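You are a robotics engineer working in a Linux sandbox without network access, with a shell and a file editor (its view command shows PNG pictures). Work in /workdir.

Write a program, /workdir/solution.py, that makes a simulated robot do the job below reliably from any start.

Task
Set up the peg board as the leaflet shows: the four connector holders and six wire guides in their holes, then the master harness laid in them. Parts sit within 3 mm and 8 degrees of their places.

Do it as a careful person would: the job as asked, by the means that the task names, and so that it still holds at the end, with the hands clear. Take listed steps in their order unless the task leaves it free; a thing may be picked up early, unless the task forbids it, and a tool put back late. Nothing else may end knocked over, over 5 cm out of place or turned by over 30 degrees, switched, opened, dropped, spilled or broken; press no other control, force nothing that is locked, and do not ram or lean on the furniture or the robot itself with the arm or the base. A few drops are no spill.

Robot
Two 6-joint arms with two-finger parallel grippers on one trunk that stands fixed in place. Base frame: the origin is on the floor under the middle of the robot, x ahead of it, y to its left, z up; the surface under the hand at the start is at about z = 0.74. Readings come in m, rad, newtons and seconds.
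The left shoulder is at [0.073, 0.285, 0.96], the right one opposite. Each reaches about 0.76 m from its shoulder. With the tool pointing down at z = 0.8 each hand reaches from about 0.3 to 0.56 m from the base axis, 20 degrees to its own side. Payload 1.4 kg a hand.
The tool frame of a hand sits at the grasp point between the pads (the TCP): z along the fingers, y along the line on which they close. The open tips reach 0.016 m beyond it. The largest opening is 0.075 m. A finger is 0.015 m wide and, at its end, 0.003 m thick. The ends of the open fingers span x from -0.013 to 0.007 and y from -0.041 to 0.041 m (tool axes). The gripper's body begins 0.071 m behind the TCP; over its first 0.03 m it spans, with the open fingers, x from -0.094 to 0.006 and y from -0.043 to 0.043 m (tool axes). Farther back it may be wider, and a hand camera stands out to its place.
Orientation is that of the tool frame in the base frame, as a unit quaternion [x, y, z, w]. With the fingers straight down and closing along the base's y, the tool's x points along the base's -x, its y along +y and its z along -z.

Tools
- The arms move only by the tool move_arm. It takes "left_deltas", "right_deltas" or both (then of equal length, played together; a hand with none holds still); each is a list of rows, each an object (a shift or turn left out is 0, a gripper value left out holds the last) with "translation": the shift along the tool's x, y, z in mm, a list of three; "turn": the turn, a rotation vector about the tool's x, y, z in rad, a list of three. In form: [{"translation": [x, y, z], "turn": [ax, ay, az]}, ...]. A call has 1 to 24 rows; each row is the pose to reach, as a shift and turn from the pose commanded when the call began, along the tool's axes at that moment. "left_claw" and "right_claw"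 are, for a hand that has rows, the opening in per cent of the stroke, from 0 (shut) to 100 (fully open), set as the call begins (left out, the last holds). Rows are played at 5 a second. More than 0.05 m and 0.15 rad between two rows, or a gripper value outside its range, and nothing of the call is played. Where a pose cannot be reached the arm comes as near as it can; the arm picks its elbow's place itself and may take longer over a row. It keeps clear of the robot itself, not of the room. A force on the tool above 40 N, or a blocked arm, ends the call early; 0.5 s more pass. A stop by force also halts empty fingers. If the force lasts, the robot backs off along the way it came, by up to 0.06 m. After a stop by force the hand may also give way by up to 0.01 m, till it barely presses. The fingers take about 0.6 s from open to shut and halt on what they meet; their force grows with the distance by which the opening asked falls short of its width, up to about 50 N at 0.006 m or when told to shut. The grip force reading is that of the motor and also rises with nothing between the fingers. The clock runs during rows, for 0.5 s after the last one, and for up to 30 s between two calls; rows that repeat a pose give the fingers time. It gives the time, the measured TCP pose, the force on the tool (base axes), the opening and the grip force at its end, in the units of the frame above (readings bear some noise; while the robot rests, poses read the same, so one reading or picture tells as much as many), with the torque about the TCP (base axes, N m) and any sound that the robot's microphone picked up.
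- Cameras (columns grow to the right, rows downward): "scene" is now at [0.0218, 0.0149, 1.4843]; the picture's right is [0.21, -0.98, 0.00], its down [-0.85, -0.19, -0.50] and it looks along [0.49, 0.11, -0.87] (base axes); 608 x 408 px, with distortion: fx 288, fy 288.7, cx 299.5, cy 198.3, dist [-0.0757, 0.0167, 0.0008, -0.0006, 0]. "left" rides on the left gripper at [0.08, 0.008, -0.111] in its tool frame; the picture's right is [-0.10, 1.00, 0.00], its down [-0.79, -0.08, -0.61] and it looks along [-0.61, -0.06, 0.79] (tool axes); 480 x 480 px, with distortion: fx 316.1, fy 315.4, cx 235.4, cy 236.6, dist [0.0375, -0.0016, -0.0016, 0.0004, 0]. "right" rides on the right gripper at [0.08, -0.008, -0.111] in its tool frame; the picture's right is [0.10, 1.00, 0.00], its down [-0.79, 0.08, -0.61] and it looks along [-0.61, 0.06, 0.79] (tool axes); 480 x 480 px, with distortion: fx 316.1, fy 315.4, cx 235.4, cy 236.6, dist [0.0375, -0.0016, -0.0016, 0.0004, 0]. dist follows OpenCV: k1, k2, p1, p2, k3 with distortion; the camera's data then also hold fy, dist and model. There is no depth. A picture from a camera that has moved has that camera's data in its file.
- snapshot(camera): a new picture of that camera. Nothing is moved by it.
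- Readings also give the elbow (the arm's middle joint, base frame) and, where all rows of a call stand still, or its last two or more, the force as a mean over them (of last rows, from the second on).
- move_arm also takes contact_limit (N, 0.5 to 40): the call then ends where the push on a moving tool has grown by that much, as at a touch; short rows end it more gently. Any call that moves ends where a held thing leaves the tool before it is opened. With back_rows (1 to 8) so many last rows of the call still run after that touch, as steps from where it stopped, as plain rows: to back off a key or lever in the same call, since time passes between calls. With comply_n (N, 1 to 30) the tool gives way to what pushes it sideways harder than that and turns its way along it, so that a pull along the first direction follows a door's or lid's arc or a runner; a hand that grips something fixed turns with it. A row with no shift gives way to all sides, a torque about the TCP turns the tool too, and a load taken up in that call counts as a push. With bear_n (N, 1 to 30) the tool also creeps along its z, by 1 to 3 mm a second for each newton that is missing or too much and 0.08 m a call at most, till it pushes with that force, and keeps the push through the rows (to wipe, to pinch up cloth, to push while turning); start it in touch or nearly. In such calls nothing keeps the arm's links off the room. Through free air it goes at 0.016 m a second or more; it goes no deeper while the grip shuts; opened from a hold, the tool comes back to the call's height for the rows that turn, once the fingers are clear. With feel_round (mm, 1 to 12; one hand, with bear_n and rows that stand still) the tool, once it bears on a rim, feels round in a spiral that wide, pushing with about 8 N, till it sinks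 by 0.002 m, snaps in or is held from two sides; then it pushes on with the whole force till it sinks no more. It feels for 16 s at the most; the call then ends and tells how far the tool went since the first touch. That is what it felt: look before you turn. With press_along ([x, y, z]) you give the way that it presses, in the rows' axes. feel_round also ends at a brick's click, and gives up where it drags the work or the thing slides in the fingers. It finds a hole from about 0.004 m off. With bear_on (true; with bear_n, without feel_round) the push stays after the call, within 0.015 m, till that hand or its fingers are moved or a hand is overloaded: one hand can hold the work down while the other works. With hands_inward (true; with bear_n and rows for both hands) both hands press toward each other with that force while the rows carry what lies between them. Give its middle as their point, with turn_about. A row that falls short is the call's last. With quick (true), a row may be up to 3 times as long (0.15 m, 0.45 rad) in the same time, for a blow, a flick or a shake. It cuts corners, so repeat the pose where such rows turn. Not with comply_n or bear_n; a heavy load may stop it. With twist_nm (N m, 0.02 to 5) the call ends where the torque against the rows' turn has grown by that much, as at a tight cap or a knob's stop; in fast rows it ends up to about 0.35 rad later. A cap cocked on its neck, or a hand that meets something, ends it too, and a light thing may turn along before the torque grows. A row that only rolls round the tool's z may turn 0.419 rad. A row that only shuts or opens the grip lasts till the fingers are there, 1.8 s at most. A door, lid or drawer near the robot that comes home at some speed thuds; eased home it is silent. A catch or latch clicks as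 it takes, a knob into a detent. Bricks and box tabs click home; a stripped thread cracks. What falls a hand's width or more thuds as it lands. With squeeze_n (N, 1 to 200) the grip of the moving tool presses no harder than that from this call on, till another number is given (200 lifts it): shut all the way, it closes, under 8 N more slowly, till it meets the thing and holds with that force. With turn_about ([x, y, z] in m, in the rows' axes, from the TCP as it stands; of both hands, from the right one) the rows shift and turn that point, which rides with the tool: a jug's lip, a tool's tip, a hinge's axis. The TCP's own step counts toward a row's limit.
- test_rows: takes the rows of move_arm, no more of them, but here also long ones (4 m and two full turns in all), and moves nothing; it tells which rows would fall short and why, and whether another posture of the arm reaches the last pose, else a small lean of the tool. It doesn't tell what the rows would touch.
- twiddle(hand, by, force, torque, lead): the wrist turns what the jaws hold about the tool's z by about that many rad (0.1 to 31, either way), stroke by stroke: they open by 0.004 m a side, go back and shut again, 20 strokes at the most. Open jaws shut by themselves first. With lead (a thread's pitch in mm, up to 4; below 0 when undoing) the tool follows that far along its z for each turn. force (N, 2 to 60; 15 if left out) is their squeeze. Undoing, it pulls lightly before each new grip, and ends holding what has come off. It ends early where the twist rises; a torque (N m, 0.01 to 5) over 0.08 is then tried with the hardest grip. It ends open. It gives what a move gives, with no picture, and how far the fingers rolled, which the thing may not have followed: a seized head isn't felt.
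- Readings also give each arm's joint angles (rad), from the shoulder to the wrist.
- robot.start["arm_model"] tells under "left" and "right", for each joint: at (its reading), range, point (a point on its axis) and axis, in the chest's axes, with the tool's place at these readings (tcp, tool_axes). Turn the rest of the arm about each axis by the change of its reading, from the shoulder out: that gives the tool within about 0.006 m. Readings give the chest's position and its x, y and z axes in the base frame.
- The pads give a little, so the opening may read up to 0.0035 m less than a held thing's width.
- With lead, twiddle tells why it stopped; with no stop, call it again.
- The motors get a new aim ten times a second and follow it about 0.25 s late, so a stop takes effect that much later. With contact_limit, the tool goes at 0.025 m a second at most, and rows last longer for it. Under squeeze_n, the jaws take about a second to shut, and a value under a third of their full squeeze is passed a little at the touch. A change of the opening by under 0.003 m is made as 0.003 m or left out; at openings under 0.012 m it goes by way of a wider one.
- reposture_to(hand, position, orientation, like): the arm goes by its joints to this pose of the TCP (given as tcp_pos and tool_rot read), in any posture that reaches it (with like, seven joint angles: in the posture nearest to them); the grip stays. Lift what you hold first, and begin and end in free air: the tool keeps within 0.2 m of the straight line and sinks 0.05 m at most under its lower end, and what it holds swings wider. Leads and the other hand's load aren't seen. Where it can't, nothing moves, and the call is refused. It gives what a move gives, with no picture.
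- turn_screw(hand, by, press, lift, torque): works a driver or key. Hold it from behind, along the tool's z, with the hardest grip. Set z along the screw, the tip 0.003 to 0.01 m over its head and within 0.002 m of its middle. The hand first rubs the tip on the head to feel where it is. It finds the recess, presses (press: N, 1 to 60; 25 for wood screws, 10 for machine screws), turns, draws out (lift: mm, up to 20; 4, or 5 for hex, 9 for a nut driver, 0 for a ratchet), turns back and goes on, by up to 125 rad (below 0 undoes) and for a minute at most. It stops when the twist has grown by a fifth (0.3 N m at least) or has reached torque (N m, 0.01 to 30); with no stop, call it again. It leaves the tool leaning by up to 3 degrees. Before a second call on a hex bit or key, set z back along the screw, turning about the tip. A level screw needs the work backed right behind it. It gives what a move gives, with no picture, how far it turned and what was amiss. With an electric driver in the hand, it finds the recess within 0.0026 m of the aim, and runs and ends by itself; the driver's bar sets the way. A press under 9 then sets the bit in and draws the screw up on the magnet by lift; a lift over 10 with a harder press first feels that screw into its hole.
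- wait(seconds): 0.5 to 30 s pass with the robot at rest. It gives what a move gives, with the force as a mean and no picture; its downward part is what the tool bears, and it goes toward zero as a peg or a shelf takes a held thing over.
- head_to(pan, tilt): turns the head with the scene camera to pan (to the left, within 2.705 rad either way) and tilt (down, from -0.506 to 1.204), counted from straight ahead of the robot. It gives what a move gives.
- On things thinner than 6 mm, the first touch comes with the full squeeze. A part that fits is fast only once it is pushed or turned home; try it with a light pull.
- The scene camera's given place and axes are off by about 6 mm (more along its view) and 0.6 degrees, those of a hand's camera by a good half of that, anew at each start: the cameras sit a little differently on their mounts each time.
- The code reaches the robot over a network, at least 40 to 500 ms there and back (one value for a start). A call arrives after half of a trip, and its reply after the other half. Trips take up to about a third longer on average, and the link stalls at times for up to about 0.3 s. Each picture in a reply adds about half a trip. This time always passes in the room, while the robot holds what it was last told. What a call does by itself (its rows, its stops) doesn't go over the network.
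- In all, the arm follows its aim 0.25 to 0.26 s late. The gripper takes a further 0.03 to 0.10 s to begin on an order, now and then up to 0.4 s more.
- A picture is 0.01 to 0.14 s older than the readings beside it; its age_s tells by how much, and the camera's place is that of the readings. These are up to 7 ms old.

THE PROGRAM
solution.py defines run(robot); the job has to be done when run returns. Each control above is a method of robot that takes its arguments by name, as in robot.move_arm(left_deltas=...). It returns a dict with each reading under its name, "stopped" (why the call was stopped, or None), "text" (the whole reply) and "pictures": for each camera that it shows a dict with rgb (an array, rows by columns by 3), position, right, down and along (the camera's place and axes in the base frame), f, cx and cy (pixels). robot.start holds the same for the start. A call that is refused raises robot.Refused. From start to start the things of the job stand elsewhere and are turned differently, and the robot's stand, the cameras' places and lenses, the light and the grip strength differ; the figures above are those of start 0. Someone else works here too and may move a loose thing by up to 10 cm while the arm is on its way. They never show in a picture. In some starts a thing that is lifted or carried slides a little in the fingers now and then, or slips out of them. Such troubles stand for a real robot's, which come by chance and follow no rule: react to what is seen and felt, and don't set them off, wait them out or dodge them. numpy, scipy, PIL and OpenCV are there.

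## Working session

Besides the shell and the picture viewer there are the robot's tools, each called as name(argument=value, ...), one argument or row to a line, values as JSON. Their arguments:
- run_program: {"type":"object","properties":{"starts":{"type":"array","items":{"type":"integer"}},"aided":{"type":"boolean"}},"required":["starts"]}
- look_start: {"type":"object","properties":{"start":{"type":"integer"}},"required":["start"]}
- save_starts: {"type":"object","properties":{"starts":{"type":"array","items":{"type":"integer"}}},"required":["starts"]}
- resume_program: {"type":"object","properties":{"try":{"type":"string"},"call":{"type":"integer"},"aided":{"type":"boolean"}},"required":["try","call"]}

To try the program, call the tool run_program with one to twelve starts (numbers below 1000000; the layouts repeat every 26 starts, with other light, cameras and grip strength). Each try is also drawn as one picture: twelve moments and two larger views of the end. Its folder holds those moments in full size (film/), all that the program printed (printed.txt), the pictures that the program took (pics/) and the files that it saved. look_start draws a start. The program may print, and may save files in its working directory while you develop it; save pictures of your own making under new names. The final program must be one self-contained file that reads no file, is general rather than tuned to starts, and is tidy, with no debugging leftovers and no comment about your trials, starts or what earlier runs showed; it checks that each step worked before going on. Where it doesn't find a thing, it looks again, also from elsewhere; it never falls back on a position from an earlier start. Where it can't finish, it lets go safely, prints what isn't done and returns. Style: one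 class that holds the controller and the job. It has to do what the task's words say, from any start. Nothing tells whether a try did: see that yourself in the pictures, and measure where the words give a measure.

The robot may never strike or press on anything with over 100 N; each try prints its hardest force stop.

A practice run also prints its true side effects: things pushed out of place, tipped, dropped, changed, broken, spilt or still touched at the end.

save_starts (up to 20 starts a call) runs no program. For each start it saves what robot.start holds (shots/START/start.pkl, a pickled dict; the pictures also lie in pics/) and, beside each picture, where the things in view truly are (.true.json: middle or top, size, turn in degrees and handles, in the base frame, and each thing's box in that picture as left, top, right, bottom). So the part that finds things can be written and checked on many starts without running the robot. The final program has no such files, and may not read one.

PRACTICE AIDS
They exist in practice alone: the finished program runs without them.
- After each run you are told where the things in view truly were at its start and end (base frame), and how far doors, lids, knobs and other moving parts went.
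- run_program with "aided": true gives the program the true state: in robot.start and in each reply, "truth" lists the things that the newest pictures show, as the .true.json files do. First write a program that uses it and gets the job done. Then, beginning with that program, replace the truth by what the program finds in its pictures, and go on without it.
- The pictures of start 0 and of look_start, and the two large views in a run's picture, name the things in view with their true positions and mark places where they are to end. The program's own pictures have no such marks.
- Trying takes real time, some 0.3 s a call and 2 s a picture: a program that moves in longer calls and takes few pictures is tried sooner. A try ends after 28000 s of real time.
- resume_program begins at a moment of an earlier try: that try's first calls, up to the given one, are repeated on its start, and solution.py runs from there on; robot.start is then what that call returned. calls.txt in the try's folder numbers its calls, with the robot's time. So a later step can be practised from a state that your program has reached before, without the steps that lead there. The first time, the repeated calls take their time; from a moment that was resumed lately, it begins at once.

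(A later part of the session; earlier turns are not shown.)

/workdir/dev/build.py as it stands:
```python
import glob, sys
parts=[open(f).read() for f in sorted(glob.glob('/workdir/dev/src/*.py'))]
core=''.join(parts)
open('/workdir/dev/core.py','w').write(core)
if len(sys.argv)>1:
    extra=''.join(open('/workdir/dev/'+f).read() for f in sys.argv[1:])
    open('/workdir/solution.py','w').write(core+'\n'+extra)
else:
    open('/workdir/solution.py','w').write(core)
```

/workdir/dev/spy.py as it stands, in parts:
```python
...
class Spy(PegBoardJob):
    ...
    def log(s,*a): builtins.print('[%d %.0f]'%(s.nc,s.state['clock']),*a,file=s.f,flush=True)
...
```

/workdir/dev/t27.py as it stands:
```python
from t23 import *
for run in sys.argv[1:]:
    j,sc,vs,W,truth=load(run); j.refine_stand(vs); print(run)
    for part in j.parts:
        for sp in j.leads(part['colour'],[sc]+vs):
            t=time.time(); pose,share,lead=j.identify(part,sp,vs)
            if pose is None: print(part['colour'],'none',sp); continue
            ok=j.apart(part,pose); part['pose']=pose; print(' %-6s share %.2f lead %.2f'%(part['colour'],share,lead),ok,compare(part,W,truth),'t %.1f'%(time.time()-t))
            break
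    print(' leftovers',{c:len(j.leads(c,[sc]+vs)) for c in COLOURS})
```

```bash
cd /workdir/dev; export OMP_NUM_THREADS=1 OPENBLAS_NUM_THREADS=1; python3 t26.py 2>&1 | cut -c1-200 | tail -30; (python3 t27.py 014_start0 014_start1 014_start2 > /tmp/o1 2>&1 & python3 t27.py 014_start3 014_start4 014_start5 > /tmp/o2 2>&1; wait); cat /tmp/o1 /tmp/o2 | cut -c1-120
```

```text
014_start2 14 ['blue', 'blue', 'red', 'red', 'yellow', 'yellow', 'green', 'green', 'orange', 'orange', 'orange', 'orange', 'orange', 'orange']
016_start9 13 ['blue', 'blue', 'red', 'red', 'yellow', 'yellow', 'green', 'green', 'orange', 'orange', 'orange', 'orange', 'orange']
  missed wire guide [0.493, -0.277, 0.768] 0 [366.3597 171.6432] 0.04190251927148004
[221. 217. 211.]
[[ 25  37  28  37  31  18 115  48  16 239 122  61 213 121  65]
 [ 30  34  22 110  66  35 199  99  43 226 104  40 186 103  56]
 [ 49  35  14 190 108  55 251 136  62 255 143  66 197 127  75]
 [100  54  21 219 115  54 238 120  47 247 147  75 117  79  40]
 [177 103  63 242 132  68 239 127  59 201 128  75  56  51  28]]
016_start3 14 ['blue', 'blue', 'red', 'red', 'yellow', 'yellow', 'green', 'green', 'orange', 'orange', 'orange', 'orange', 'orange', 'orange']
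016_start7 14 ['blue', 'blue', 'red', 'red', 'yellow', 'yellow', 'green', 'green', 'orange', 'orange', 'orange', 'orange', 'orange', 'orange']
014_start0 14 ['blue', 'blue', 'red', 'red', 'yellow', 'yellow', 'green', 'green', 'orange', 'orange', 'orange', 'orange', 'orange', 'orange']
014_start4 14 ['blue', 'blue', 'red', 'red', 'yellow', 'yellow', 'green', 'green', 'orange', 'orange', 'orange', 'orange', 'orange', 'orange']
016_start10 15 ['blue', 'blue', 'red', 'red', 'yellow', 'yellow', 'green', 'green', 'green', 'orange', 'orange', 'orange', 'orange', 'orange', 'orange']
016_start11 14 ['blue', 'blue', 'red', 'red', 'yellow', 'yellow', 'green', 'green', 'orange', 'orange', 'orange', 'orange', 'orange', 'orange']
  missed wire guide [0.477, -0.48, 0.748] 90 [438.4997 169.3867] 0.02174751620515654
[166. 161. 147.]
[[ 38  30   6 182 128  81 178 109  60  49  29   2  31  43  30]
 [179 128  78 213 130  64 171 100  48  44  19   0  19  20   6]
 [178  98  45 217 128  62 217 130  62 196 125  71  57   6   0]
 [188 101  44 218 130  63 223 131  65 213 119  54 197 110  54]
 [224 143  76 229 140  72 171  76  16 220 132  75 177 115  67]]
014_start0
 blue   share 0.90 lead 0.31 True err [-0.5  1.2 -0.4] low -0.5 tilt 90/90 yaw -166/-85 t 0.7
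 red    share 0.92 lead 0.30 True err [-0.2  0.8 -0.1] low -0.2 tilt 90/90 yaw 8/69 t 0.7
 yellow share 0.92 lead 0.31 True err [-0.9  0.4 -0.1] low 0.2 tilt 46/46 yaw -64/-64 t 0.7
 green  share 0.69 lead 0.19 True err [0.3 0.8 0.1] low 0.5 tilt 49/48 yaw -165/-165 t 1.4
 orange share 0.90 lead 0.84 True err [-0.4 -0.3  0.2] low 0.5 tilt 63/62 yaw 90/-90 t 0.4
 orange share 0.94 lead 1.30 True err [ 0.2  0.7 -0.3] low -0.3 tilt 0/0 yaw 80/-100 t 0.3
 orange share 0.95 lead 1.05 True err [0.2 0.5 0. ] low 0.0 tilt 0/0 yaw -145/35 t 0.4
 orange share 0.90 lead 1.12 True err [-0.5  0.9 -0.2] low -0.2 tilt 0/0 yaw 128/-52 t 0.5
 orange share 0.94 lead 1.03 True err [-0.8  0.9 -0. ] low -0.0 tilt 0/0 yaw -51/-51 t 0.8
 orange share 0.95 lead 1.29 True err [-0.5  0.1 -0.1] low -0.1 tilt 0/0 yaw 96/-83 t 0.7
 leftovers {'blue': 0, 'red': 0, 'yellow': 0, 'green': 1, 'orange': 0}
014_start1
 blue   share 0.92 lead 0.26 True err [ 0.5 -0.7  1.1] low 1.1 tilt 0/0 yaw 5/5 t 0.6
 red    share 0.95 lead 0.24 True err [ 0.  -0.5  0.3] low 0.3 tilt 0/0 yaw 10/11 t 0.9
 yellow share 0.89 lead 0.26 True err [-0.5  0.5  0.5] low 0.7 tilt 46/46 yaw 68/68 t 0.8
 green  share 0.90 lead 0.23 True err [-0.   0.1  0.2] low 0.6 tilt 49/48 yaw -99/-99 t 1.2
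 orange share 0.92 lead 1.00 True err [ 0.   0.3 -0.1] low 0.1 tilt 64/64 yaw -90/90 t 0.5
 orange share 0.97 lead 1.22 True err [ 0.3 -0.9  0.9] low 0.9 tilt 0/0 yaw -99/-99 t 0.4
 orange share 0.83 lead 1.05 True err [0.4 0.3 0.5] low 0.5 tilt 0/0 yaw 163/163 t 0.5
 orange share 0.93 lead 1.03 True err [-0.5  0.1  0.2] low 0.2 tilt 0/0 yaw 110/-70 t 0.5
 orange share 0.96 lead 1.21 True err [-0.7  0.6  0.3] low 0.3 tilt 0/0 yaw -37/143 t 0.6
 orange share 0.96 lead 1.11 True err [0.2 0.6 0.2] low 0.2 tilt 0/0 yaw 68/68 t 0.7
 leftovers {'blue': 0, 'red': 0, 'yellow': 2, 'green': 0, 'orange': 0}
014_start2
 blue   share 0.93 lead 0.36 True err [1.5 0.6 0.7] low 0.6 tilt 90/90 yaw -25/-92 t 0.6
 red    share 0.92 lead 0.25 True err [ 0.9 -0.4 -0.1] low -0.1 tilt 0/0 yaw -26/-26 t 0.8
 yellow share 0.90 lead 0.29 True err [ 0.5  1.1 -0.8] low -0.8 tilt 0/0 yaw -134/-134 t 0.7
green none [ 0.2529 -0.254   0.764 ]
 orange share 0.91 lead 1.12 True err [ 0.8 -0.2  1. ] low 1.0 tilt 0/0 yaw 95/-85 t 0.4
 orange share 0.93 lead 1.19 True err [0.8 0.2 0.6] low 0.6 tilt 0/0 yaw 18/18 t 0.5
 orange share 0.92 lead 1.04 True err [-0.1  0.5  0.1] low 0.1 tilt 0/0 yaw -125/-125 t 0.4
 orange share 0.95 lead 1.19 True err [ 0.3  0.8 -0.6] low -0.6 tilt 0/0 yaw 99/99 t 0.6
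 orange share 0.88 lead 0.95 True err [ 0.4 -0.2  1.3] low 1.2 tilt 90/90 yaw 21/-159 t 0.4
 orange share 0.96 lead 1.23 True err [-0.1  0.8 -0.2] low -0.2 tilt 0/0 yaw -105/-104 t 0.6
 leftovers {'blue': 0, 'red': 0, 'yellow': 1, 'green': 1, 'orange': 0}
/workdir/dev/t23.py:23: RuntimeWarning: invalid value encountered in arccos
  return 'err %s low %.1f tilt %.0f/%d yaw %.0f/%.0f'%(np.round((c-t['centre'])*1000,1),1000*(carry(part['pose'],shape['
014_start3
 blue   share 0.90 lead 0.26 True err [ 0.6 -0.1  0.3] low 0.6 tilt 48/48 yaw -93/-93 t 1.1
 red    share 0.94 lead 0.32 True err [-1.   1.  -0.4] low -0.4 tilt 0/0 yaw 54/54 t 0.5
 yellow share 0.96 lead 0.37 True err [0.4 0.4 0.1] low 0.1 tilt 0/0 yaw 165/165 t 0.6
 green  share 0.75 lead 0.19 True err [ 0.5 -0.2  0.4] low 0.7 tilt 49/48 yaw 165/164 t 1.1
 orange share 0.83 lead 1.06 True err [0.7 0.7 0.1] low 0.1 tilt 0/0 yaw -87/93 t 0.4
 orange share 0.93 lead 1.25 True err [0.  0.5 0.2] low 0.2 tilt 0/0 yaw 169/-10 t 0.4
 orange share 0.78 lead 0.92 True err [ 0.  -0.1  0.3] low 0.3 tilt 0/0 yaw -174/7 t 0.5
 orange share 0.96 lead 1.24 True err [-0.1  0.5  0.2] low 0.2 tilt 0/0 yaw 117/117 t 0.6
 orange share 0.94 lead 1.17 True err [ 1.  -0.3  0.6] low 0.6 tilt 0/0 yaw 168/-12 t 0.3
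 orange share 0.96 lead 1.14 True err [1.4 0.5 1. ] low 1.0 tilt 0/0 yaw -142/37 t 0.4
 leftovers {'blue': 1, 'red': 0, 'yellow': 0, 'green': 0, 'orange': 0}
014_start4
 blue   share 0.83 lead 0.17 True err [-0.  -0.1  0.1] low 0.3 tilt 48/48 yaw -89/-89 t 1.0
 red    share 0.93 lead 0.31 True err [-0.5  0.3  0.2] low 0.2 tilt 0/0 yaw 71/71 t 1.0
 yellow share 0.92 lead 0.30 True err [0.4 0.2 1. ] low 1.3 tilt 46/46 yaw 10/9 t 1.0
 green  share 0.88 lead 0.26 True err [-0.4  0.  -0. ] low -0.0 tilt 0/0 yaw 1/1 t 1.0
 orange share 0.93 lead 1.17 True err [-0.1  0.3  0.2] low 0.2 tilt 0/0 yaw -160/-160 t 0.5
 orange share 0.68 lead 0.88 True err [ 0.1 -0.   0.2] low 0.2 tilt 0/0 yaw -81/99 t 1.3
 orange share 0.93 lead 1.09 True err [ 0.9 -0.6  0.4] low 0.4 tilt 0/0 yaw 172/-8 t 0.4
 orange share 0.94 lead 1.28 True err [0.3 0.2 0.3] low 0.3 tilt 0/0 yaw -164/-164 t 0.6
 orange share 0.93 lead 1.16 True err [-0.6  1.1 -0.9] low -0.9 tilt 0/0 yaw -33/-32 t 0.4
 orange share 0.94 lead 1.29 True err [ 0.5 -0.   0.2] low 0.2 tilt 0/0 yaw -159/21 t 0.3
 leftovers {'blue': 1, 'red': 0, 'yellow': 1, 'green': 0, 'orange': 0}
014_start5
 blue   share 0.94 lead 0.32 True err [-0.5 -0.   0.3] low 0.3 tilt 0/0 yaw 90/90 t 0.6
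 red    share 0.92 lead 0.28 True err [0.8 0.3 2.2] low 2.2 tilt 0/0 yaw -87/-88 t 0.5
 yellow share 0.92 lead 0.27 True err [1.3 0.3 1.5] low 1.5 tilt 0/0 yaw 14/14 t 0.7
 green  share 0.93 lead 0.26 True err [-0.4  0.8 -0.3] low -0.3 tilt 0/0 yaw 44/44 t 1.0
 orange share 0.92 lead 1.13 True err [ 0.2 -0.   0.7] low 0.7 tilt 0/0 yaw -48/-48 t 0.3
 orange share 0.93 lead 1.11 True err [-0.1  0.1  0.4] low 0.4 tilt 0/0 yaw 22/-158 t 0.4
 orange share 0.84 lead 1.10 True err [ 0.7 -0.6  1.3] low 1.3 tilt nan/0 yaw 78/78 t 0.5
 orange share 0.94 lead 1.20 True err [ 0. -0.  1.] low 1.0 tilt 0/0 yaw 22/-158 t 0.3
 orange share 0.86 lead 1.20 True err [ 1.1 -0.3  1.5] low 1.5 tilt 0/0 yaw 71/-108 t 0.6
 orange share 0.85 lead 1.04 True err [-2.4  1.2  0.8] low 0.8 tilt 0/0 yaw 99/-81 t 0.6
 leftovers {'blue': 1, 'red': 0, 'yellow': 0, 'green': 3, 'orange': 0}
```

```bash
cd /workdir/dev; python3 build.py spy.py; python3 -c "import ast;ast.parse(open('/workdir/solution.py').read())"; python3 lint.py 2>/dev/null | grep -i undefined | head; df -h /workdir | tail -1; du -sh ../runs
```

```text
undefined attrs set() unused attrs {'run', '__init__'}
/dev/vda        252G  3.8G   78G   5% /
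2.0G	../runs
```

run_program(
  starts=[1,2,3,4,5,6,7,8,9,10,11,12],
  aided=true,
)

```text
start 1: the program ran to its end; ended at 1073 s after 596 calls; force stops 0; side effects: none; picture: runs/018_start1/film.png
truly, at the start (base frame, m): wire guide middle [0.443, -0.335, 0.756], turned 90.0 degrees; wire guide middle [0.207, -0.194, 0.768], turned 163.0 degrees; wire guide middle [0.573, -0.269, 0.768], turned 143.0 degrees; wire guide middle [0.249, -0.562, 0.768], turned -99.0 degrees; wire guide middle [0.586, -0.331, 0.768], turned -70.0 degrees; wire guide middle [0.525, -0.328, 0.768], turned 68.0 degrees; connector holder middle [0.323, -0.554, 0.761], turned 5.0 degrees; connector holder middle [0.539, -0.103, 0.757], turned 68.0 degrees; connector holder middle [0.552, -0.174, 0.761], turned 11.0 degrees; connector holder middle [0.287, -0.322, 0.758], turned -99.0 degrees; master harness middle [0.474, 0.271, 0.748], turned -112.0 degrees; peg stand middle [0.385, -0.43, 0.75], turned -90.0 degrees
truly, at the end (base frame, m): wire guide middle [0.33, -0.175, 0.775], turned 180.0 degrees; wire guide middle [0.28, -0.225, 0.775], turned 90.0 degrees; wire guide middle [0.38, -0.125, 0.775], turned -90.0 degrees; wire guide middle [0.38, -0.225, 0.775], turned -90.0 degrees; wire guide middle [0.43, -0.075, 0.775], turned 0.0 degrees; wire guide middle [0.38, -0.025, 0.775], turned 90.0 degrees; connector holder middle [0.38, 0.027, 0.768], turned -90.0 degrees; connector holder middle [0.482, -0.075, 0.768], turned -180.0 degrees; connector holder middle [0.38, -0.277, 0.768], turned 90.0 degrees; connector holder middle [0.28, -0.277, 0.768], turned 90.0 degrees; master harness middle [0.381, -0.124, 0.783], turned -90.0 degrees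; parts bin middle [0.29, 0.625, 0.777], turned -178.0 degrees; peg stand middle [0.385, -0.43, 0.75], turned -90.0 degrees; wire spool middle [0.27, -0.835, 0.77], turned 0.0 degrees
The peg board is set up and the harness is laid in.

start 2: the program ran to its end; ended at 1717 s after 1076 calls; force stops 0; side effects: none; picture: runs/018_start2/film.png
truly, at the start (base frame, m): wire guide middle [0.611, -0.243, 0.768], turned -104.0 degrees; wire guide middle [0.455, -0.28, 0.768], turned -125.0 degrees; wire guide middle [0.635, -0.153, 0.768], turned 99.0 degrees; wire guide middle [0.46, -0.543, 0.768], turned -85.0 degrees; wire guide middle [0.428, -0.563, 0.754], turned -159.0 degrees; wire guide middle [0.583, -0.515, 0.768], turned 18.0 degrees; connector holder middle [0.396, -0.489, 0.758], turned -92.0 degrees; connector holder middle [0.612, -0.073, 0.761], turned -134.0 degrees; connector holder middle [0.613, -0.385, 0.761], turned -26.0 degrees; connector holder middle [0.253, -0.251, 0.758], turned -172.0 degrees; master harness middle [0.439, 0.288, 0.748], turned 97.0 degrees; wire spool middle [0.32, -0.785, 0.77], turned 0.0 degrees; parts bin middle [0.34, 0.675, 0.777], turned -178.0 degrees; peg stand middle [0.435, -0.38, 0.75], turned -90.0 degrees
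truly, at the end (base frame, m): wire guide middle [0.48, -0.025, 0.775], turned 0.0 degrees; wire guide middle [0.43, -0.075, 0.775], turned -90.0 degrees; wire guide middle [0.43, 0.025, 0.775], turned 90.0 degrees; wire guide middle [0.43, -0.175, 0.775], turned 90.0 degrees; wire guide middle [0.428, -0.563, 0.754], turned -159.0 degrees; wire guide middle [0.33, -0.175, 0.775], turned 90.0 degrees; connector holder middle [0.43, 0.077, 0.768], turned -90.0 degrees; connector holder middle [0.532, -0.025, 0.768], turned 180.0 degrees; connector holder middle [0.43, -0.227, 0.768], turned 90.0 degrees; connector holder middle [0.33, -0.227, 0.768], turned 90.0 degrees; master harness middle [0.439, 0.288, 0.748], turned 97.0 degrees; parts bin middle [0.34, 0.675, 0.777], turned -178.0 degrees; wire spool middle [0.32, -0.785, 0.77], turned 0.0 degrees; peg stand middle [0.435, -0.38, 0.75], turned -90.0 degrees
Setback: the right arm was stopped on its way
Setback: the peg does not go into its hole
Setback: the peg does not go into its hole
Setback: the peg does not go into its hole
Setback: no way was found for the green holder, the orange guide
Setback: no way was found for the orange guide
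Setback: no way was found for the orange guide
Setback: no way was found for the orange guide
Setback: no way was found for the orange guide
Setback: no way was found for the orange guide
Setback: no way was found for the orange guide
Setback: no way was found for the orange guide
Setback: no way was found for the orange guide
Setback: no way was found for the orange guide
Setback: no way was found for the orange guide
Setback: no way was found for the orange guide
Setback: no way was found for the orange guide
Setback: no way was found for the orange guide
Setback: no way was found for the orange guide
Setback: no way was found for the orange guide
Not in place: the orange guide, the master harness

start 3: the program ran to its end; ended at 932 s after 539 calls; force stops 0; side effects: none; picture: runs/018_start3/film.png
truly, at the start (base frame, m): wire guide middle [0.602, -0.292, 0.768], turned 117.0 degrees; wire guide middle [0.258, -0.431, 0.768], turned -10.0 degrees; wire guide middle [0.316, -0.594, 0.768], turned -12.0 degrees; wire guide middle [0.276, -0.367, 0.768], turned 93.0 degrees; wire guide middle [0.514, -0.598, 0.768], turned 37.0 degrees; wire guide middle [0.278, -0.284, 0.768], turned 7.0 degrees; connector holder middle [0.532, -0.376, 0.758], turned -93.0 degrees; connector holder middle [0.608, -0.207, 0.761], turned 165.0 degrees; connector holder middle [0.703, -0.47, 0.761], turned 54.0 degrees; connector holder middle [0.26, -0.208, 0.758], turned 164.0 degrees; master harness middle [0.488, 0.219, 0.748], turned 105.0 degrees; peg stand middle [0.435, -0.48, 0.75], turned -90.0 degrees
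truly, at the end (base frame, m): wire guide middle [0.38, -0.225, 0.775], turned 0.0 degrees; wire guide middle [0.43, -0.175, 0.775], turned -90.0 degrees; wire guide middle [0.33, -0.275, 0.775], turned -90.0 degrees; wire guide middle [0.43, -0.075, 0.775], turned -90.0 degrees; wire guide middle [0.48, -0.125, 0.775], turned 0.0 degrees; wire guide middle [0.43, -0.275, 0.775], turned -90.0 degrees; connector holder middle [0.43, -0.023, 0.768], turned -90.0 degrees; connector holder middle [0.532, -0.125, 0.768], turned -180.0 degrees; connector holder middle [0.43, -0.327, 0.768], turned 90.0 degrees; connector holder middle [0.33, -0.327, 0.768], turned 90.0 degrees; master harness middle [0.433, -0.173, 0.783], turned -90.0 degrees; parts bin middle [0.34, 0.575, 0.777], turned -178.0 degrees; peg stand middle [0.435, -0.48, 0.75], turned -90.0 degrees
The peg board is set up and the harness is laid in.

start 4: the program ran to its end; ended at 1102 s after 602 calls; force stops 1, the hardest at 40 N; side effects: none; picture: runs/018_start4/film.png
truly, at the start (base frame, m): wire guide middle [0.309, -0.462, 0.768], turned -8.0 degrees; wire guide middle [0.232, -0.448, 0.768], turned 21.0 degrees; wire guide middle [0.545, -0.051, 0.768], turned -160.0 degrees; wire guide middle [0.218, -0.234, 0.768], turned 99.0 degrees; wire guide middle [0.39, -0.498, 0.768], turned -164.0 degrees; wire guide middle [0.63, -0.263, 0.768], turned -32.0 degrees; connector holder middle [0.302, -0.227, 0.758], turned -89.0 degrees; connector holder middle [0.506, -0.434, 0.757], turned 9.0 degrees; connector holder middle [0.581, -0.2, 0.761], turned 71.0 degrees; connector holder middle [0.492, -0.225, 0.761], turned 1.0 degrees; master harness middle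 [0.398, 0.362, 0.748], turned 132.0 degrees; peg stand middle [0.385, -0.33, 0.75], turned -90.0 degrees
truly, at the end (base frame, m): wire guide middle [0.38, -0.025, 0.775], turned 89.0 degrees; wire guide middle [0.38, -0.125, 0.775], turned 90.0 degrees; wire guide middle [0.43, 0.025, 0.775], turned 0.0 degrees; wire guide middle [0.28, -0.125, 0.775], turned 90.0 degrees; wire guide middle [0.33, -0.075, 0.775], turned 0.0 degrees; wire guide middle [0.38, 0.075, 0.775], turned -90.0 degrees; connector holder middle [0.38, 0.127, 0.768], turned -90.0 degrees; connector holder middle [0.482, 0.025, 0.768], turned 180.0 degrees; connector holder middle [0.38, -0.177, 0.768], turned 90.0 degrees; connector holder middle [0.28, -0.177, 0.768], turned 90.0 degrees; master harness middle [0.381, -0.024, 0.783], turned -90.0 degrees; parts bin middle [0.29, 0.725, 0.777], turned -178.0 degrees; wire spool middle [0.27, -0.735, 0.77], turned 0.0 degrees; peg stand middle [0.385, -0.33, 0.75], turned -90.0 degrees
Setback: the red holder is not where it was
Setback: the right arm was stopped
The peg board is set up and the harness is laid in.

start 5: the program ran to its end; ended at 1063 s after 543 calls; force stops 0; side effects: none; picture: runs/018_start5/film.png
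truly, at the start (base frame, m): wire guide middle [0.276, -0.364, 0.768], turned -158.0 degrees; wire guide middle [0.268, -0.478, 0.768], turned -48.0 degrees; wire guide middle [0.272, -0.209, 0.768], turned -158.0 degrees; wire guide middle [0.389, -0.588, 0.768], turned 78.0 degrees; wire guide middle [0.698, -0.483, 0.768], turned -81.0 degrees; wire guide middle [0.424, -0.642, 0.768], turned -108.0 degrees; connector holder middle [0.624, -0.361, 0.761], turned 90.0 degrees; connector holder middle [0.447, -0.584, 0.761], turned 14.0 degrees; connector holder middle [0.541, -0.666, 0.761], turned -88.0 degrees; connector holder middle [0.673, -0.433, 0.761], turned 44.0 degrees; master harness middle [0.411, 0.234, 0.748], turned -101.0 degrees; peg stand middle [0.435, -0.48, 0.75], turned -90.0 degrees
truly, at the end (base frame, m): wire guide middle [0.33, -0.275, 0.775], turned -91.0 degrees; wire guide middle [0.43, -0.075, 0.775], turned 90.0 degrees; wire guide middle [0.43, -0.175, 0.775], turned 90.0 degrees; wire guide middle [0.43, -0.275, 0.775], turned -90.0 degrees; wire guide middle [0.38, -0.225, 0.775], turned 0.0 degrees; wire guide middle [0.48, -0.125, 0.775], turned 0.0 degrees; connector holder middle [0.43, -0.023, 0.768], turned -90.0 degrees; connector holder middle [0.532, -0.125, 0.768], turned 180.0 degrees; connector holder middle [0.43, -0.327, 0.768], turned 90.0 degrees; connector holder middle [0.33, -0.327, 0.768], turned 91.0 degrees; master harness middle [0.432, -0.174, 0.783], turned -90.0 degrees; parts bin middle [0.34, 0.575, 0.777], turned -178.0 degrees; peg stand middle [0.435, -0.48, 0.75], turned -90.0 degrees
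Setback: the red holder is not where it was
The peg board is set up and the harness is laid in.

start 6: the program ran to its end; ended at 1019 s after 591 calls; force stops 0; side effects: none; picture: runs/018_start6/film.png
truly, at the start (base frame, m): wire guide middle [0.33, -0.396, 0.768], turned 67.0 degrees; wire guide middle [0.388, -0.395, 0.768], turned 35.0 degrees; wire guide middle [0.56, -0.423, 0.768], turned -105.0 degrees; wire guide middle [0.655, -0.046, 0.768], turned 174.0 degrees; wire guide middle [0.619, -0.123, 0.748], turned 123.0 degrees; wire guide middle [0.634, 0.101, 0.768], turned 25.0 degrees; connector holder middle [0.36, -0.178, 0.757], turned 2.0 degrees; connector holder middle [0.713, -0.328, 0.761], turned 27.0 degrees; connector holder middle [0.64, -0.428, 0.761], turned -90.0 degrees; connector holder middle [0.623, -0.177, 0.761], turned 38.0 degrees; master harness middle [0.461, 0.468, 0.748], turned -63.0 degrees; wire spool middle [0.32, -0.685, 0.77], turned 0.0 degrees; peg stand middle [0.435, -0.28, 0.75], turned -90.0 degrees; parts bin middle [0.34, 0.775, 0.777], turned -178.0 degrees
truly, at the end (base frame, m): wire guide middle [0.43, -0.075, 0.775], turned -90.0 degrees; wire guide middle [0.38, -0.025, 0.775], turned -179.0 degrees; wire guide middle [0.33, -0.075, 0.775], turned 90.0 degrees; wire guide middle [0.43, 0.125, 0.775], turned -90.0 degrees; wire guide middle [0.619, -0.123, 0.748], turned 123.0 degrees; wire guide middle [0.48, 0.075, 0.775], turned 0.0 degrees; connector holder middle [0.43, 0.177, 0.768], turned -90.0 degrees; connector holder middle [0.532, 0.075, 0.768], turned -180.0 degrees; connector holder middle [0.43, -0.127, 0.768], turned 90.0 degrees; connector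 holder middle [0.33, -0.127, 0.768], turned 90.0 degrees; master harness middle [0.461, 0.468, 0.748], turned -63.0 degrees; wire spool middle [0.32, -0.685, 0.77], turned 0.0 degrees; parts bin middle [0.34, 0.775, 0.777], turned -178.0 degrees; peg stand middle [0.435, -0.28, 0.75], turned -90.0 degrees
Setback: no way was found for the orange guide
Setback: no way was found for the orange guide
Setback: no way was found for the orange guide
Setback: no way was found for the orange guide
Setback: no way was found for the orange guide
Setback: no way was found for the orange guide
Setback: no way was found for the orange guide
Setback: no way was found for the orange guide
Setback: no way was found for the orange guide
Setback: no way was found for the orange guide
Setback: no way was found for the orange guide
Setback: no way was found for the orange guide
Setback: no way was found for the orange guide
Setback: no way was found for the orange guide
Setback: no way was found for the orange guide
Setback: no way was found for the orange guide
Setback: no way was found for the orange guide
Setback: no way was found for the orange guide
Setback: no way was found for the orange guide
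Setback: no way was found for the orange guide
Not in place: the orange guide, the master harness

start 7: the program ran to its end; ended at 1216 s after 729 calls; force stops 0; side effects: none; picture: runs/018_start7/film.png
truly, at the start (base frame, m): wire guide middle [0.281, -0.508, 0.768], turned 124.0 degrees; wire guide middle [0.236, -0.433, 0.768], turned 98.0 degrees; wire guide middle [0.571, -0.191, 0.768], turned 59.0 degrees; wire guide middle [0.516, -0.441, 0.768], turned -144.0 degrees; wire guide middle [0.36, -0.231, 0.76], turned 0.0 degrees; wire guide middle [0.227, -0.221, 0.768], turned 0.0 degrees; connector holder middle [0.337, -0.451, 0.757], turned 1.0 degrees; connector holder middle [0.565, 0.076, 0.761], turned 15.0 degrees; connector holder middle [0.431, -0.492, 0.761], turned 73.0 degrees; connector holder middle [0.35, -0.503, 0.757], turned 168.0 degrees; master harness middle [0.439, 0.403, 0.748], turned -161.0 degrees; wire spool middle [0.27, -0.735, 0.77], turned 0.0 degrees; peg stand middle [0.385, -0.33, 0.75], turned -90.0 degrees
truly, at the end (base frame, m): wire guide middle [0.33, -0.075, 0.775], turned 0.0 degrees; wire guide middle [0.38, -0.125, 0.775], turned -90.0 degrees; wire guide middle [0.43, 0.025, 0.775], turned 180.0 degrees; wire guide middle [0.38, -0.025, 0.775], turned -90.0 degrees; wire guide middle [0.38, 0.075, 0.775], turned 90.0 degrees; wire guide middle [0.28, -0.125, 0.775], turned 90.0 degrees; connector holder middle [0.38, 0.127, 0.768], turned -90.0 degrees; connector holder middle [0.482, 0.025, 0.768], turned -180.0 degrees; connector holder middle [0.38, -0.177, 0.768], turned 89.0 degrees; connector holder middle [0.28, -0.177, 0.768], turned 91.0 degrees; master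 harness middle [0.381, -0.025, 0.783], turned -90.0 degrees; parts bin middle [0.29, 0.725, 0.777], turned -178.0 degrees; wire spool middle [0.27, -0.735, 0.77], turned 0.0 degrees; peg stand middle [0.385, -0.33, 0.75], turned -90.0 degrees
Setback: the right arm was stopped
Setback: the holder has slid in the fingers
The peg board is set up and the harness is laid in.

start 8: the program ran to its end; ended at 1054 s after 634 calls; force stops 0; side effects: none; picture: runs/018_start8/film.png
truly, at the start (base frame, m): wire guide middle [0.245, -0.227, 0.748], turned 172.0 degrees; wire guide middle [0.652, -0.39, 0.768], turned 179.0 degrees; wire guide middle [0.618, -0.316, 0.768], turned -21.0 degrees; wire guide middle [0.447, -0.612, 0.768], turned -69.0 degrees; wire guide middle [0.373, -0.371, 0.768], turned 6.0 degrees; connector holder middle [0.254, -0.419, 0.757], turned -25.0 degrees; connector holder middle [0.272, -0.336, 0.761], turned 102.0 degrees; connector holder middle [0.723, -0.474, 0.761], turned 146.0 degrees; connector holder middle [0.538, -0.373, 0.761], turned -178.0 degrees; master harness middle [0.422, 0.218, 0.748], turned -40.0 degrees; peg stand middle [0.435, -0.48, 0.75], turned -90.0 degrees
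truly, at the end (base frame, m): wire guide middle [0.38, -0.225, 0.775], turned 180.0 degrees; wire guide middle [0.48, -0.125, 0.775], turned 180.0 degrees; wire guide middle [0.43, -0.175, 0.775], turned 90.0 degrees; wire guide middle [0.33, -0.275, 0.775], turned -90.0 degrees; wire guide middle [0.43, -0.275, 0.775], turned -90.0 degrees; wire guide middle [0.43, -0.075, 0.775], turned 90.0 degrees; connector holder middle [0.43, -0.023, 0.768], turned -90.0 degrees; connector holder middle [0.532, -0.125, 0.768], turned 180.0 degrees; connector holder middle [0.43, -0.327, 0.768], turned 90.0 degrees; connector holder middle [0.33, -0.327, 0.768], turned 90.0 degrees; master harness middle [0.432, -0.174, 0.783], turned -90.0 degrees; parts bin middle [0.34, 0.575, 0.777], turned -178.0 degrees; peg stand middle [0.435, -0.48, 0.75], turned -90.0 degrees
The peg board is set up and the harness is laid in.

start 9: the program ran to its end; ended at 742 s after 467 calls; force stops 0; side effects: none; picture: runs/018_start9/film.png
truly, at the start (base frame, m): wire guide middle [0.493, -0.277, 0.768], turned 51.0 degrees; wire guide middle [0.271, -0.203, 0.768], turned 156.0 degrees; wire guide middle [0.611, -0.319, 0.768], turned -7.0 degrees; wire guide middle [0.545, -0.289, 0.768], turned -136.0 degrees; wire guide middle [0.654, -0.266, 0.768], turned -4.0 degrees; wire guide middle [0.71, -0.297, 0.768], turned -173.0 degrees; connector holder middle [0.41, -0.278, 0.761], turned 168.0 degrees; connector holder middle [0.3, -0.286, 0.757], turned 27.0 degrees; connector holder middle [0.647, -0.45, 0.761], turned -90.0 degrees; connector holder middle [0.605, -0.192, 0.761], turned -112.0 degrees; master harness middle [0.393, 0.271, 0.748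], turned -103.0 degrees; peg stand middle [0.432, -0.402, 0.75], turned -88.0 degrees
truly, at the end (base frame, m): wire guide middle [0.43, -0.175, 0.775], turned 90.0 degrees; wire guide middle [0.43, -0.075, 0.775], turned -90.0 degrees; wire guide middle [0.38, -0.125, 0.775], turned 180.0 degrees; wire guide middle [0.33, -0.175, 0.775], turned -91.0 degrees; wire guide middle [0.43, 0.025, 0.775], turned 90.0 degrees; wire guide middle [0.71, -0.297, 0.768], turned -173.0 degrees; connector holder middle [0.43, 0.077, 0.768], turned -90.0 degrees; connector holder middle [0.532, -0.025, 0.768], turned -180.0 degrees; connector holder middle [0.43, -0.227, 0.768], turned 90.0 degrees; connector holder middle [0.33, -0.227, 0.768], turned 90.0 degrees; master harness middle [0.393, 0.271, 0.748], turned -103.0 degrees; parts bin middle [0.34, 0.675, 0.777], turned -178.0 degrees; wire spool middle [0.32, -0.785, 0.77], turned 0.0 degrees; peg stand middle [0.432, -0.402, 0.75], turned -88.0 degrees
Setback: no way was found for the orange guide
Setback: no way was found for the orange guide
Setback: no way was found for the orange guide
Setback: no way was found for the orange guide
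Setback: no way was found for the orange guide
Setback: no way was found for the orange guide
Setback: no way was found for the orange guide
Setback: no way was found for the orange guide
Setback: no way was found for the orange guide
Setback: no way was found for the orange guide
Setback: no way was found for the orange guide
Setback: no way was found for the orange guide
Setback: no way was found for the orange guide
Setback: no way was found for the orange guide
Setback: no way was found for the orange guide
Setback: no way was found for the orange guide
Setback: no way was found for the orange guide
Setback: no way was found for the orange guide
Setback: no way was found for the orange guide
Setback: no way was found for the orange guide
Not in place: the orange guide, the master harness

start 10: the program ran to its end; ended at 836 s after 513 calls; force stops 0; side effects: none; picture: runs/018_start10/film.png
truly, at the start (base frame, m): wire guide middle [0.354, -0.451, 0.768], turned -33.0 degrees; wire guide middle [0.568, -0.238, 0.768], turned 117.0 degrees; wire guide middle [0.634, -0.193, 0.768], turned -88.0 degrees; wire guide middle [0.62, -0.08, 0.768], turned -19.0 degrees; wire guide middle [0.408, -0.433, 0.768], turned 113.0 degrees; wire guide middle [0.704, -0.333, 0.768], turned -109.0 degrees; connector holder middle [0.551, -0.478, 0.761], turned -21.0 degrees; connector holder middle [0.422, -0.227, 0.757], turned -178.0 degrees; connector holder middle [0.633, -0.307, 0.761], turned 129.0 degrees; connector holder middle [0.437, -0.488, 0.761], turned 153.0 degrees; master harness middle [0.445, 0.374, 0.748], turned 41.0 degrees; wire spool middle [0.32, -0.735, 0.77], turned 0.0 degrees; peg stand middle [0.435, -0.33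, 0.75], turned -90.0 degrees
truly, at the end (base frame, m): wire guide middle [0.43, -0.125, 0.775], turned 90.0 degrees; wire guide middle [0.43, 0.075, 0.775], turned -90.0 degrees; wire guide middle [0.48, 0.025, 0.775], turned 0.0 degrees; wire guide middle [0.43, -0.025, 0.775], turned -90.0 degrees; wire guide middle [0.33, -0.125, 0.775], turned -90.0 degrees; wire guide middle [0.38, -0.075, 0.775], turned 0.0 degrees; connector holder middle [0.43, 0.127, 0.768], turned -90.0 degrees; connector holder middle [0.532, 0.025, 0.768], turned -180.0 degrees; connector holder middle [0.43, -0.177, 0.768], turned 90.0 degrees; connector holder middle [0.33, -0.177, 0.768], turned 90.0 degrees; master harness middle [0.433, -0.026, 0.783], turned -90.0 degrees; wire spool middle [0.32, -0.735, 0.77], turned 0.0 degrees; parts bin middle [0.34, 0.725, 0.777], turned -178.0 degrees; peg stand middle [0.435, -0.33, 0.75], turned -90.0 degrees
The peg board is set up and the harness is laid in.

start 11: the program ran to its end; ended at 1229 s after 693 calls; force stops 0; side effects: none; picture: runs/018_start11/film.png
truly, at the start (base frame, m): wire guide middle [0.452, -0.5, 0.768], turned 167.0 degrees; wire guide middle [0.237, -0.261, 0.768], turned -165.0 degrees; wire guide middle [0.449, -0.244, 0.768], turned 131.0 degrees; wire guide middle [0.477, -0.48, 0.748], turned -56.0 degrees; wire guide middle [0.603, -0.145, 0.768], turned -13.0 degrees; wire guide middle [0.24, -0.477, 0.768], turned -61.0 degrees; connector holder middle [0.379, -0.466, 0.757], turned 13.0 degrees; connector holder middle [0.351, -0.244, 0.758], turned 92.0 degrees; connector holder middle [0.576, -0.218, 0.761], turned -116.0 degrees; connector holder middle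 [0.502, -0.246, 0.758], turned -86.0 degrees; master harness middle [0.419, 0.344, 0.748], turned 113.0 degrees; peg stand middle [0.43, -0.35, 0.75], turned -91.0 degrees
truly, at the end (base frame, m): wire guide middle [0.38, -0.025, 0.775], turned -90.0 degrees; wire guide middle [0.28, -0.125, 0.775], turned -90.0 degrees; wire guide middle [0.38, -0.125, 0.775], turned -90.0 degrees; wire guide middle [0.43, 0.025, 0.775], turned 180.0 degrees; wire guide middle [0.38, 0.075, 0.775], turned 90.0 degrees; wire guide middle [0.33, -0.075, 0.775], turned -180.0 degrees; connector holder middle [0.38, 0.127, 0.768], turned -90.0 degrees; connector holder middle [0.482, 0.025, 0.768], turned -180.0 degrees; connector holder middle [0.38, -0.177, 0.768], turned 90.0 degrees; connector holder middle [0.28, -0.177, 0.768], turned 90.0 degrees; master harness middle [0.382, -0.026, 0.783], turned -90.0 degrees; wire spool middle [0.27, -0.735, 0.77], turned 0.0 degrees; peg stand middle [0.43, -0.35, 0.75], turned -91.0 degrees
Setback: the peg does not go into its hole
The peg board is set up and the harness is laid in.

start 12: the program ran to its end; ended at 844 s after 488 calls; force stops 0; side effects: none; picture: runs/018_start12/film.png
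truly, at the start (base frame, m): wire guide middle [0.322, -0.258, 0.768], turned -100.0 degrees; wire guide middle [0.687, -0.183, 0.768], turned 108.0 degrees; wire guide middle [0.357, -0.443, 0.768], turned -174.0 degrees; wire guide middle [0.521, -0.232, 0.755], turned -95.0 degrees; wire guide middle [0.308, -0.372, 0.768], turned 86.0 degrees; wire guide middle [0.673, -0.036, 0.754], turned -91.0 degrees; connector holder middle [0.313, -0.19, 0.757], turned 75.0 degrees; connector holder middle [0.417, -0.47, 0.761], turned -146.0 degrees; connector holder middle [0.683, -0.498, 0.761], turned 7.0 degrees; connector holder middle [0.439, -0.229, 0.757], turned -178.0 degrees; master harness middle [0.532, 0.36, 0.748], turned 165.0 degrees; wire spool middle [0.37, -0.735, 0.77], turned 0.0 degrees; peg stand middle [0.485, -0.33, 0.75], turned -90.0 degrees
truly, at the end (base frame, m): wire guide middle [0.48, -0.125, 0.775], turned -89.0 degrees; wire guide middle [0.53, 0.025, 0.775], turned 180.0 degrees; wire guide middle [0.43, -0.075, 0.775], turned 0.0 degrees; wire guide middle [0.48, 0.075, 0.775], turned 90.0 degrees; wire guide middle [0.38, -0.125, 0.775], turned -90.0 degrees; wire guide middle [0.673, -0.036, 0.754], turned -91.0 degrees; connector holder middle [0.48, 0.127, 0.768], turned -90.0 degrees; connector holder middle [0.582, 0.025, 0.768], turned -180.0 degrees; connector holder middle [0.48, -0.177, 0.768], turned 90.0 degrees; connector holder middle [0.38, -0.177, 0.768], turned 90.0 degrees; master harness middle [0.532, 0.36, 0.748], turned 165.0 degrees; wire spool middle [0.37, -0.735, 0.77], turned 0.0 degrees; parts bin middle [0.39, 0.725, 0.777], turned -178.0 degrees
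Setback: no way was found for the orange guide
Setback: no way was found for the orange guide
Setback: no way was found for the orange guide
Setback: no way was found for the orange guide
Setback: no way was found for the orange guide
Setback: no way was found for the orange guide
Setback: no way was found for the orange guide
Setback: no way was found for the orange guide
Setback: no way was found for the orange guide
Setback: no way was found for the orange guide
Setback: no way was found for the orange guide
Setback: no way was found for the orange guide
Setback: no way was found for the orange guide
Setback: no way was found for the orange guide
Setback: no way was found for the orange guide
Setback: no way was found for the orange guide
Setback: no way was found for the orange guide
Setback: no way was found for the orange guide
Setback: no way was found for the orange guide
Setback: no way was found for the orange guide
Not in place: the orange guide, the master harness
```

```bash
cd /workdir/runs; cat > /workdir/dev/sm.sh <<'EOF'
#!/bin/bash
# summary of a run
for d in /workdir/runs/$1*; do echo "== $(basename $d): takes $(grep -c TAKE $d/log.txt) lands $(grep -c ' land ' $d/log.txt) inserts $(grep -c ' insert ' $d/log.txt) $(tail -1 $d/log.txt | cut -c1-90)"; grep -E "TROUBLE|STOP|CRASH" $d/log.txt | cut -c1-150 | uniq -c -f2 | head -8; done
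EOF
chmod +x /workdir/dev/sm.sh; /workdir/dev/sm.sh 018; for k in 2 6 9 12; do echo; grep -E "identify|stock done" 018_start$k/log.txt | head -14 | cut -c1-150 | grep -E "orange|stock"; done
```

```text
== 018_start1: takes 15 lands 14 inserts 12 [596 1073] END cpu 58 [0, 1, 2, 3, 9, 6, 7, 8, 5, 4, 10]
== 018_start10: takes 13 lands 12 inserts 12 [513 836] END cpu 50 [0, 1, 2, 3, 4, 7, 6, 5, 8, 9, 10]
== 018_start11: takes 16 lands 18 inserts 11 [693 1229] END cpu 68 [0, 1, 2, 3, 8, 6, 9, 4, 7, 5, 10]
      1 [405 707] TROUBLE RuntimeError('the peg does not go into its hole')
== 018_start12: takes 11 lands 11 inserts 9 [488 809] END cpu 70 [0, 1, 2, 3, 4, 7, 6, 9, 8, None, None]
     20 [467 801] TROUBLE RuntimeError('no way was found for the orange guide')
== 018_start2: takes 14 lands 32 inserts 13 [1076 1693] END cpu 129 [0, 1, 2, 3, 6, 7, 5, 4, None, 8, None]
      1 [289 485] STOP move_arm stopped in row 4 (right hand): the held thing left the tool; the commanded pose is now the measured one []
      1 [289 485] TROUBLE RuntimeError('the right arm was stopped on its way')
      3 [541 876] TROUBLE RuntimeError('the peg does not go into its hole')
      1 [903 1405] TROUBLE RuntimeError('no way was found for the green holder, the orange guide')
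     15 [1061 1688] TROUBLE RuntimeError('no way was found for the orange guide')
== 018_start3: takes 13 lands 12 inserts 10 [539 932] END cpu 52 [0, 1, 2, 3, 4, 5, 6, 9, 7, 8, 10]
== 018_start4: takes 15 lands 14 inserts 12 [602 1102] END cpu 60 [0, 1, 2, 3, 8, 5, 7, 9, 4, 6, 10]
      1 [134 266] TROUBLE RuntimeError('the red holder is not where it was')
      1 [401 746] STOP move_arm stopped in row 4 (right hand): the force on the tool passed its limit at 40 N (the readings are from after the stop); the comm
      1 [401 746] TROUBLE RuntimeError('the right arm was stopped')
== 018_start5: takes 13 lands 14 inserts 11 [543 1063] END cpu 50 [0, 1, 2, 3, 4, 5, 6, 7, 8, 9, 10]
      1 [171 347] TROUBLE RuntimeError('the red holder is not where it was')
== 018_start6: takes 12 lands 16 inserts 10 [591 984] END cpu 82 [0, 1, 2, 3, None, 6, 8, 4, 7, 9, None]
     20 [570 977] TROUBLE RuntimeError('no way was found for the orange guide')
== 018_start7: takes 17 lands 17 inserts 12 [729 1216] END cpu 77 [0, 1, 2, 3, 4, 9, 6, 5, 8, 7, 10]
      1 [107 208] STOP move_arm stopped in row 13 (right hand): the held thing left the tool; the commanded pose is now the measured one []
      1 [107 208] TROUBLE RuntimeError('the right arm was stopped')
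      1 [205 376] TROUBLE RuntimeError('the holder has slid in the fingers')
== 018_start8: takes 14 lands 17 inserts 10 [634 1054] END cpu 51 [0, 1, 2, 3, 4, 9, 6, 8, 5, 7, 10]
== 018_start9: takes 12 lands 10 inserts 10 [467 710] END cpu 76 [0, 1, 2, 3, 5, 7, None, 9, 4, 6, None]
     20 [447 705] TROUBLE RuntimeError('no way was found for the orange guide')

[103 178]  identify orange4 [28.8, -467.3] share 0.91 lead 1.23 (31,-469,-6 t0 y-85) TRUE err [0.6, -0.8, 0.8] tilt 0/0 yaw -85/-85
[103 178]  identify orange5 [152.5, -440.7] share 0.95 lead 1.18 (153,-440,-6 t0 y18) TRUE err [0.4, -0.4, 0.8] tilt 0/0 yaw 18/18
[103 178]  identify orange6 [27.7, -210.6] share 0.93 lead 1.09 (25,-204,-7 t0 y55) TRUE err [0.2, 0.6, -0.2] tilt 0/0 yaw 55/-125
[103 178]  identify orange7 [203.7, -79.3] share 0.95 lead 1.18 (205,-78,-7 t0 y99) TRUE err [0.3, 0.4, -0.2] tilt 0/0 yaw 99/99
[103 178]  identify orange8 [-11.3, -475.7] share 0.90 lead 0.93 (-7,-476,-6 t90 y21) TRUE err [0.2, -1.1, 1.1] tilt 90/90 yaw 21/-159
[103 178]  identify orange9 [179.3, -169.1] share 0.95 lead 1.23 (181,-167,-7 t0 y-105) TRUE err [-0.1, 0.5, -0.0] tilt 0/0 yaw -105/-104
[103 178] stock done; missing [] True True

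[106 211]  identify orange4 [170.1, -146.5] share 0.87 lead 0.81 (180,-137,-13 t90 y-106) TRUE err [-1.0, -0.5, 0.5] tilt 90/90 yaw -106/123
[106 211]  identify orange5 [-102.5, -422.1] share 0.88 lead 1.10 (-100,-422,-5 t0 y-113) TRUE err [0.5, -0.9, 2.4] tilt 0/0 yaw -113/67
[106 211]  identify orange6 [195.5, 72.3] share 0.93 lead 1.11 (204,76,-7 t0 y25) TRUE err [0.0, 0.2, 0.1] tilt 0/0 yaw 25/25
[106 211]  identify orange7 [218.6, -72.9] share 0.91 lead 1.04 (225,-70,-7 t0 y-6) TRUE err [0.2, 0.7, -0.0] tilt 0/0 yaw -6/174
[106 211]  identify orange8 [126.7, -449.6] share 0.94 lead 1.25 (131,-448,-6 t0 y-105) TRUE err [1.3, -0.5, 1.2] tilt 0/0 yaw -105/-105
[106 211]  identify orange9 [-43.9, -422.1] share 0.94 lead 1.17 (-41,-421,-5 t0 y-145) TRUE err [0.6, -0.6, 1.8] tilt 0/0 yaw -145/35
[106 211] stock done; missing [] True True
[573 984] stock done; missing [] True True

[87 154]  identify orange4 [-160.9, -131.2] share 0.95 lead 1.03 (-159,-128,-7 t0 y-24) TRUE err [0.0, -0.0, 0.3] tilt 0/0 yaw -24/156
[87 154]  identify orange5 [102.8, -215.3] share 0.92 lead 1.11 (115,-213,-7 t0 y45) TRUE err [-0.3, 0.5, 0.1] tilt 0/0 yaw 45/-136
[87 154]  identify orange6 [272.9, -224.3] share 0.90 lead 1.04 (281,-222,-7 t0 y-173) TRUE err [0.6, -0.0, 0.0] tilt 0/0 yaw -173/-173
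[87 154]  identify orange7 [174.0, -244.6] share 0.93 lead 1.27 (181,-244,-7 t0 y173) TRUE err [0.2, 0.1, 0.1] tilt 0/0 yaw 173/-7
[87 154]  identify orange8 [219.2, -194.0] share 0.96 lead 1.24 (224,-191,-7 t0 y-4) TRUE err [0.1, 0.4, -0.1] tilt 0/0 yaw -4/-4
[87 154]  identify orange9 [60.1, -203.7] share 0.93 lead 1.24 (63,-202,-7 t0 y51) TRUE err [0.1, 0.2, 0.1] tilt 0/0 yaw 51/51
[87 154] stock done; missing [] True True
[449 710] stock done; missing [] True True

[94 181]  identify orange4 [27.7, -211.9] share 0.93 lead 0.88 (36,-195,-11 t68 y-96) TRUE err [-0.1, 0.2, 0.0] tilt 68/68 yaw -96/-95
[94 181]  identify orange5 [-175.8, -346.0] share 0.94 lead 1.17 (-172,-347,-7 t0 y-94) TRUE err [0.2, -0.1, -0.2] tilt 0/0 yaw -94/86
[94 181]  identify orange6 [-158.7, -234.9] share 0.93 lead 1.10 (-158,-233,-7 t0 y80) TRUE err [-0.0, 0.1, 0.1] tilt 0/0 yaw 80/-100
[94 181]  identify orange7 [-132.3, -417.3] share 0.93 lead 0.99 (-123,-418,-7 t0 y-174) TRUE err [-0.1, -0.5, -0.4] tilt 0/0 yaw -174/-174
[94 181]  identify orange8 [203.4, -162.7] share 0.94 lead 1.02 (207,-157,-7 t0 y-72) TRUE err [-0.3, 0.6, -0.1] tilt 0/0 yaw -72/108
[94 181]  identify orange9 [174.0, -15.7] share 0.96 lead 0.98 (178,-10,-7 t90 y88) TRUE err [-0.6, 0.4, 0.1] tilt 90/90 yaw 88/-91
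[94 181] stock done; missing [] True True
[407 708]  identify orange4 [74.2, -75.8] share 0.93 lead 0.74 (75,-61,8 t90 y-132) TRUE err [-0.0, -0.3, 0.3] tilt 90/90 yaw -132/90
[470 809] stock done; missing [] True True
```

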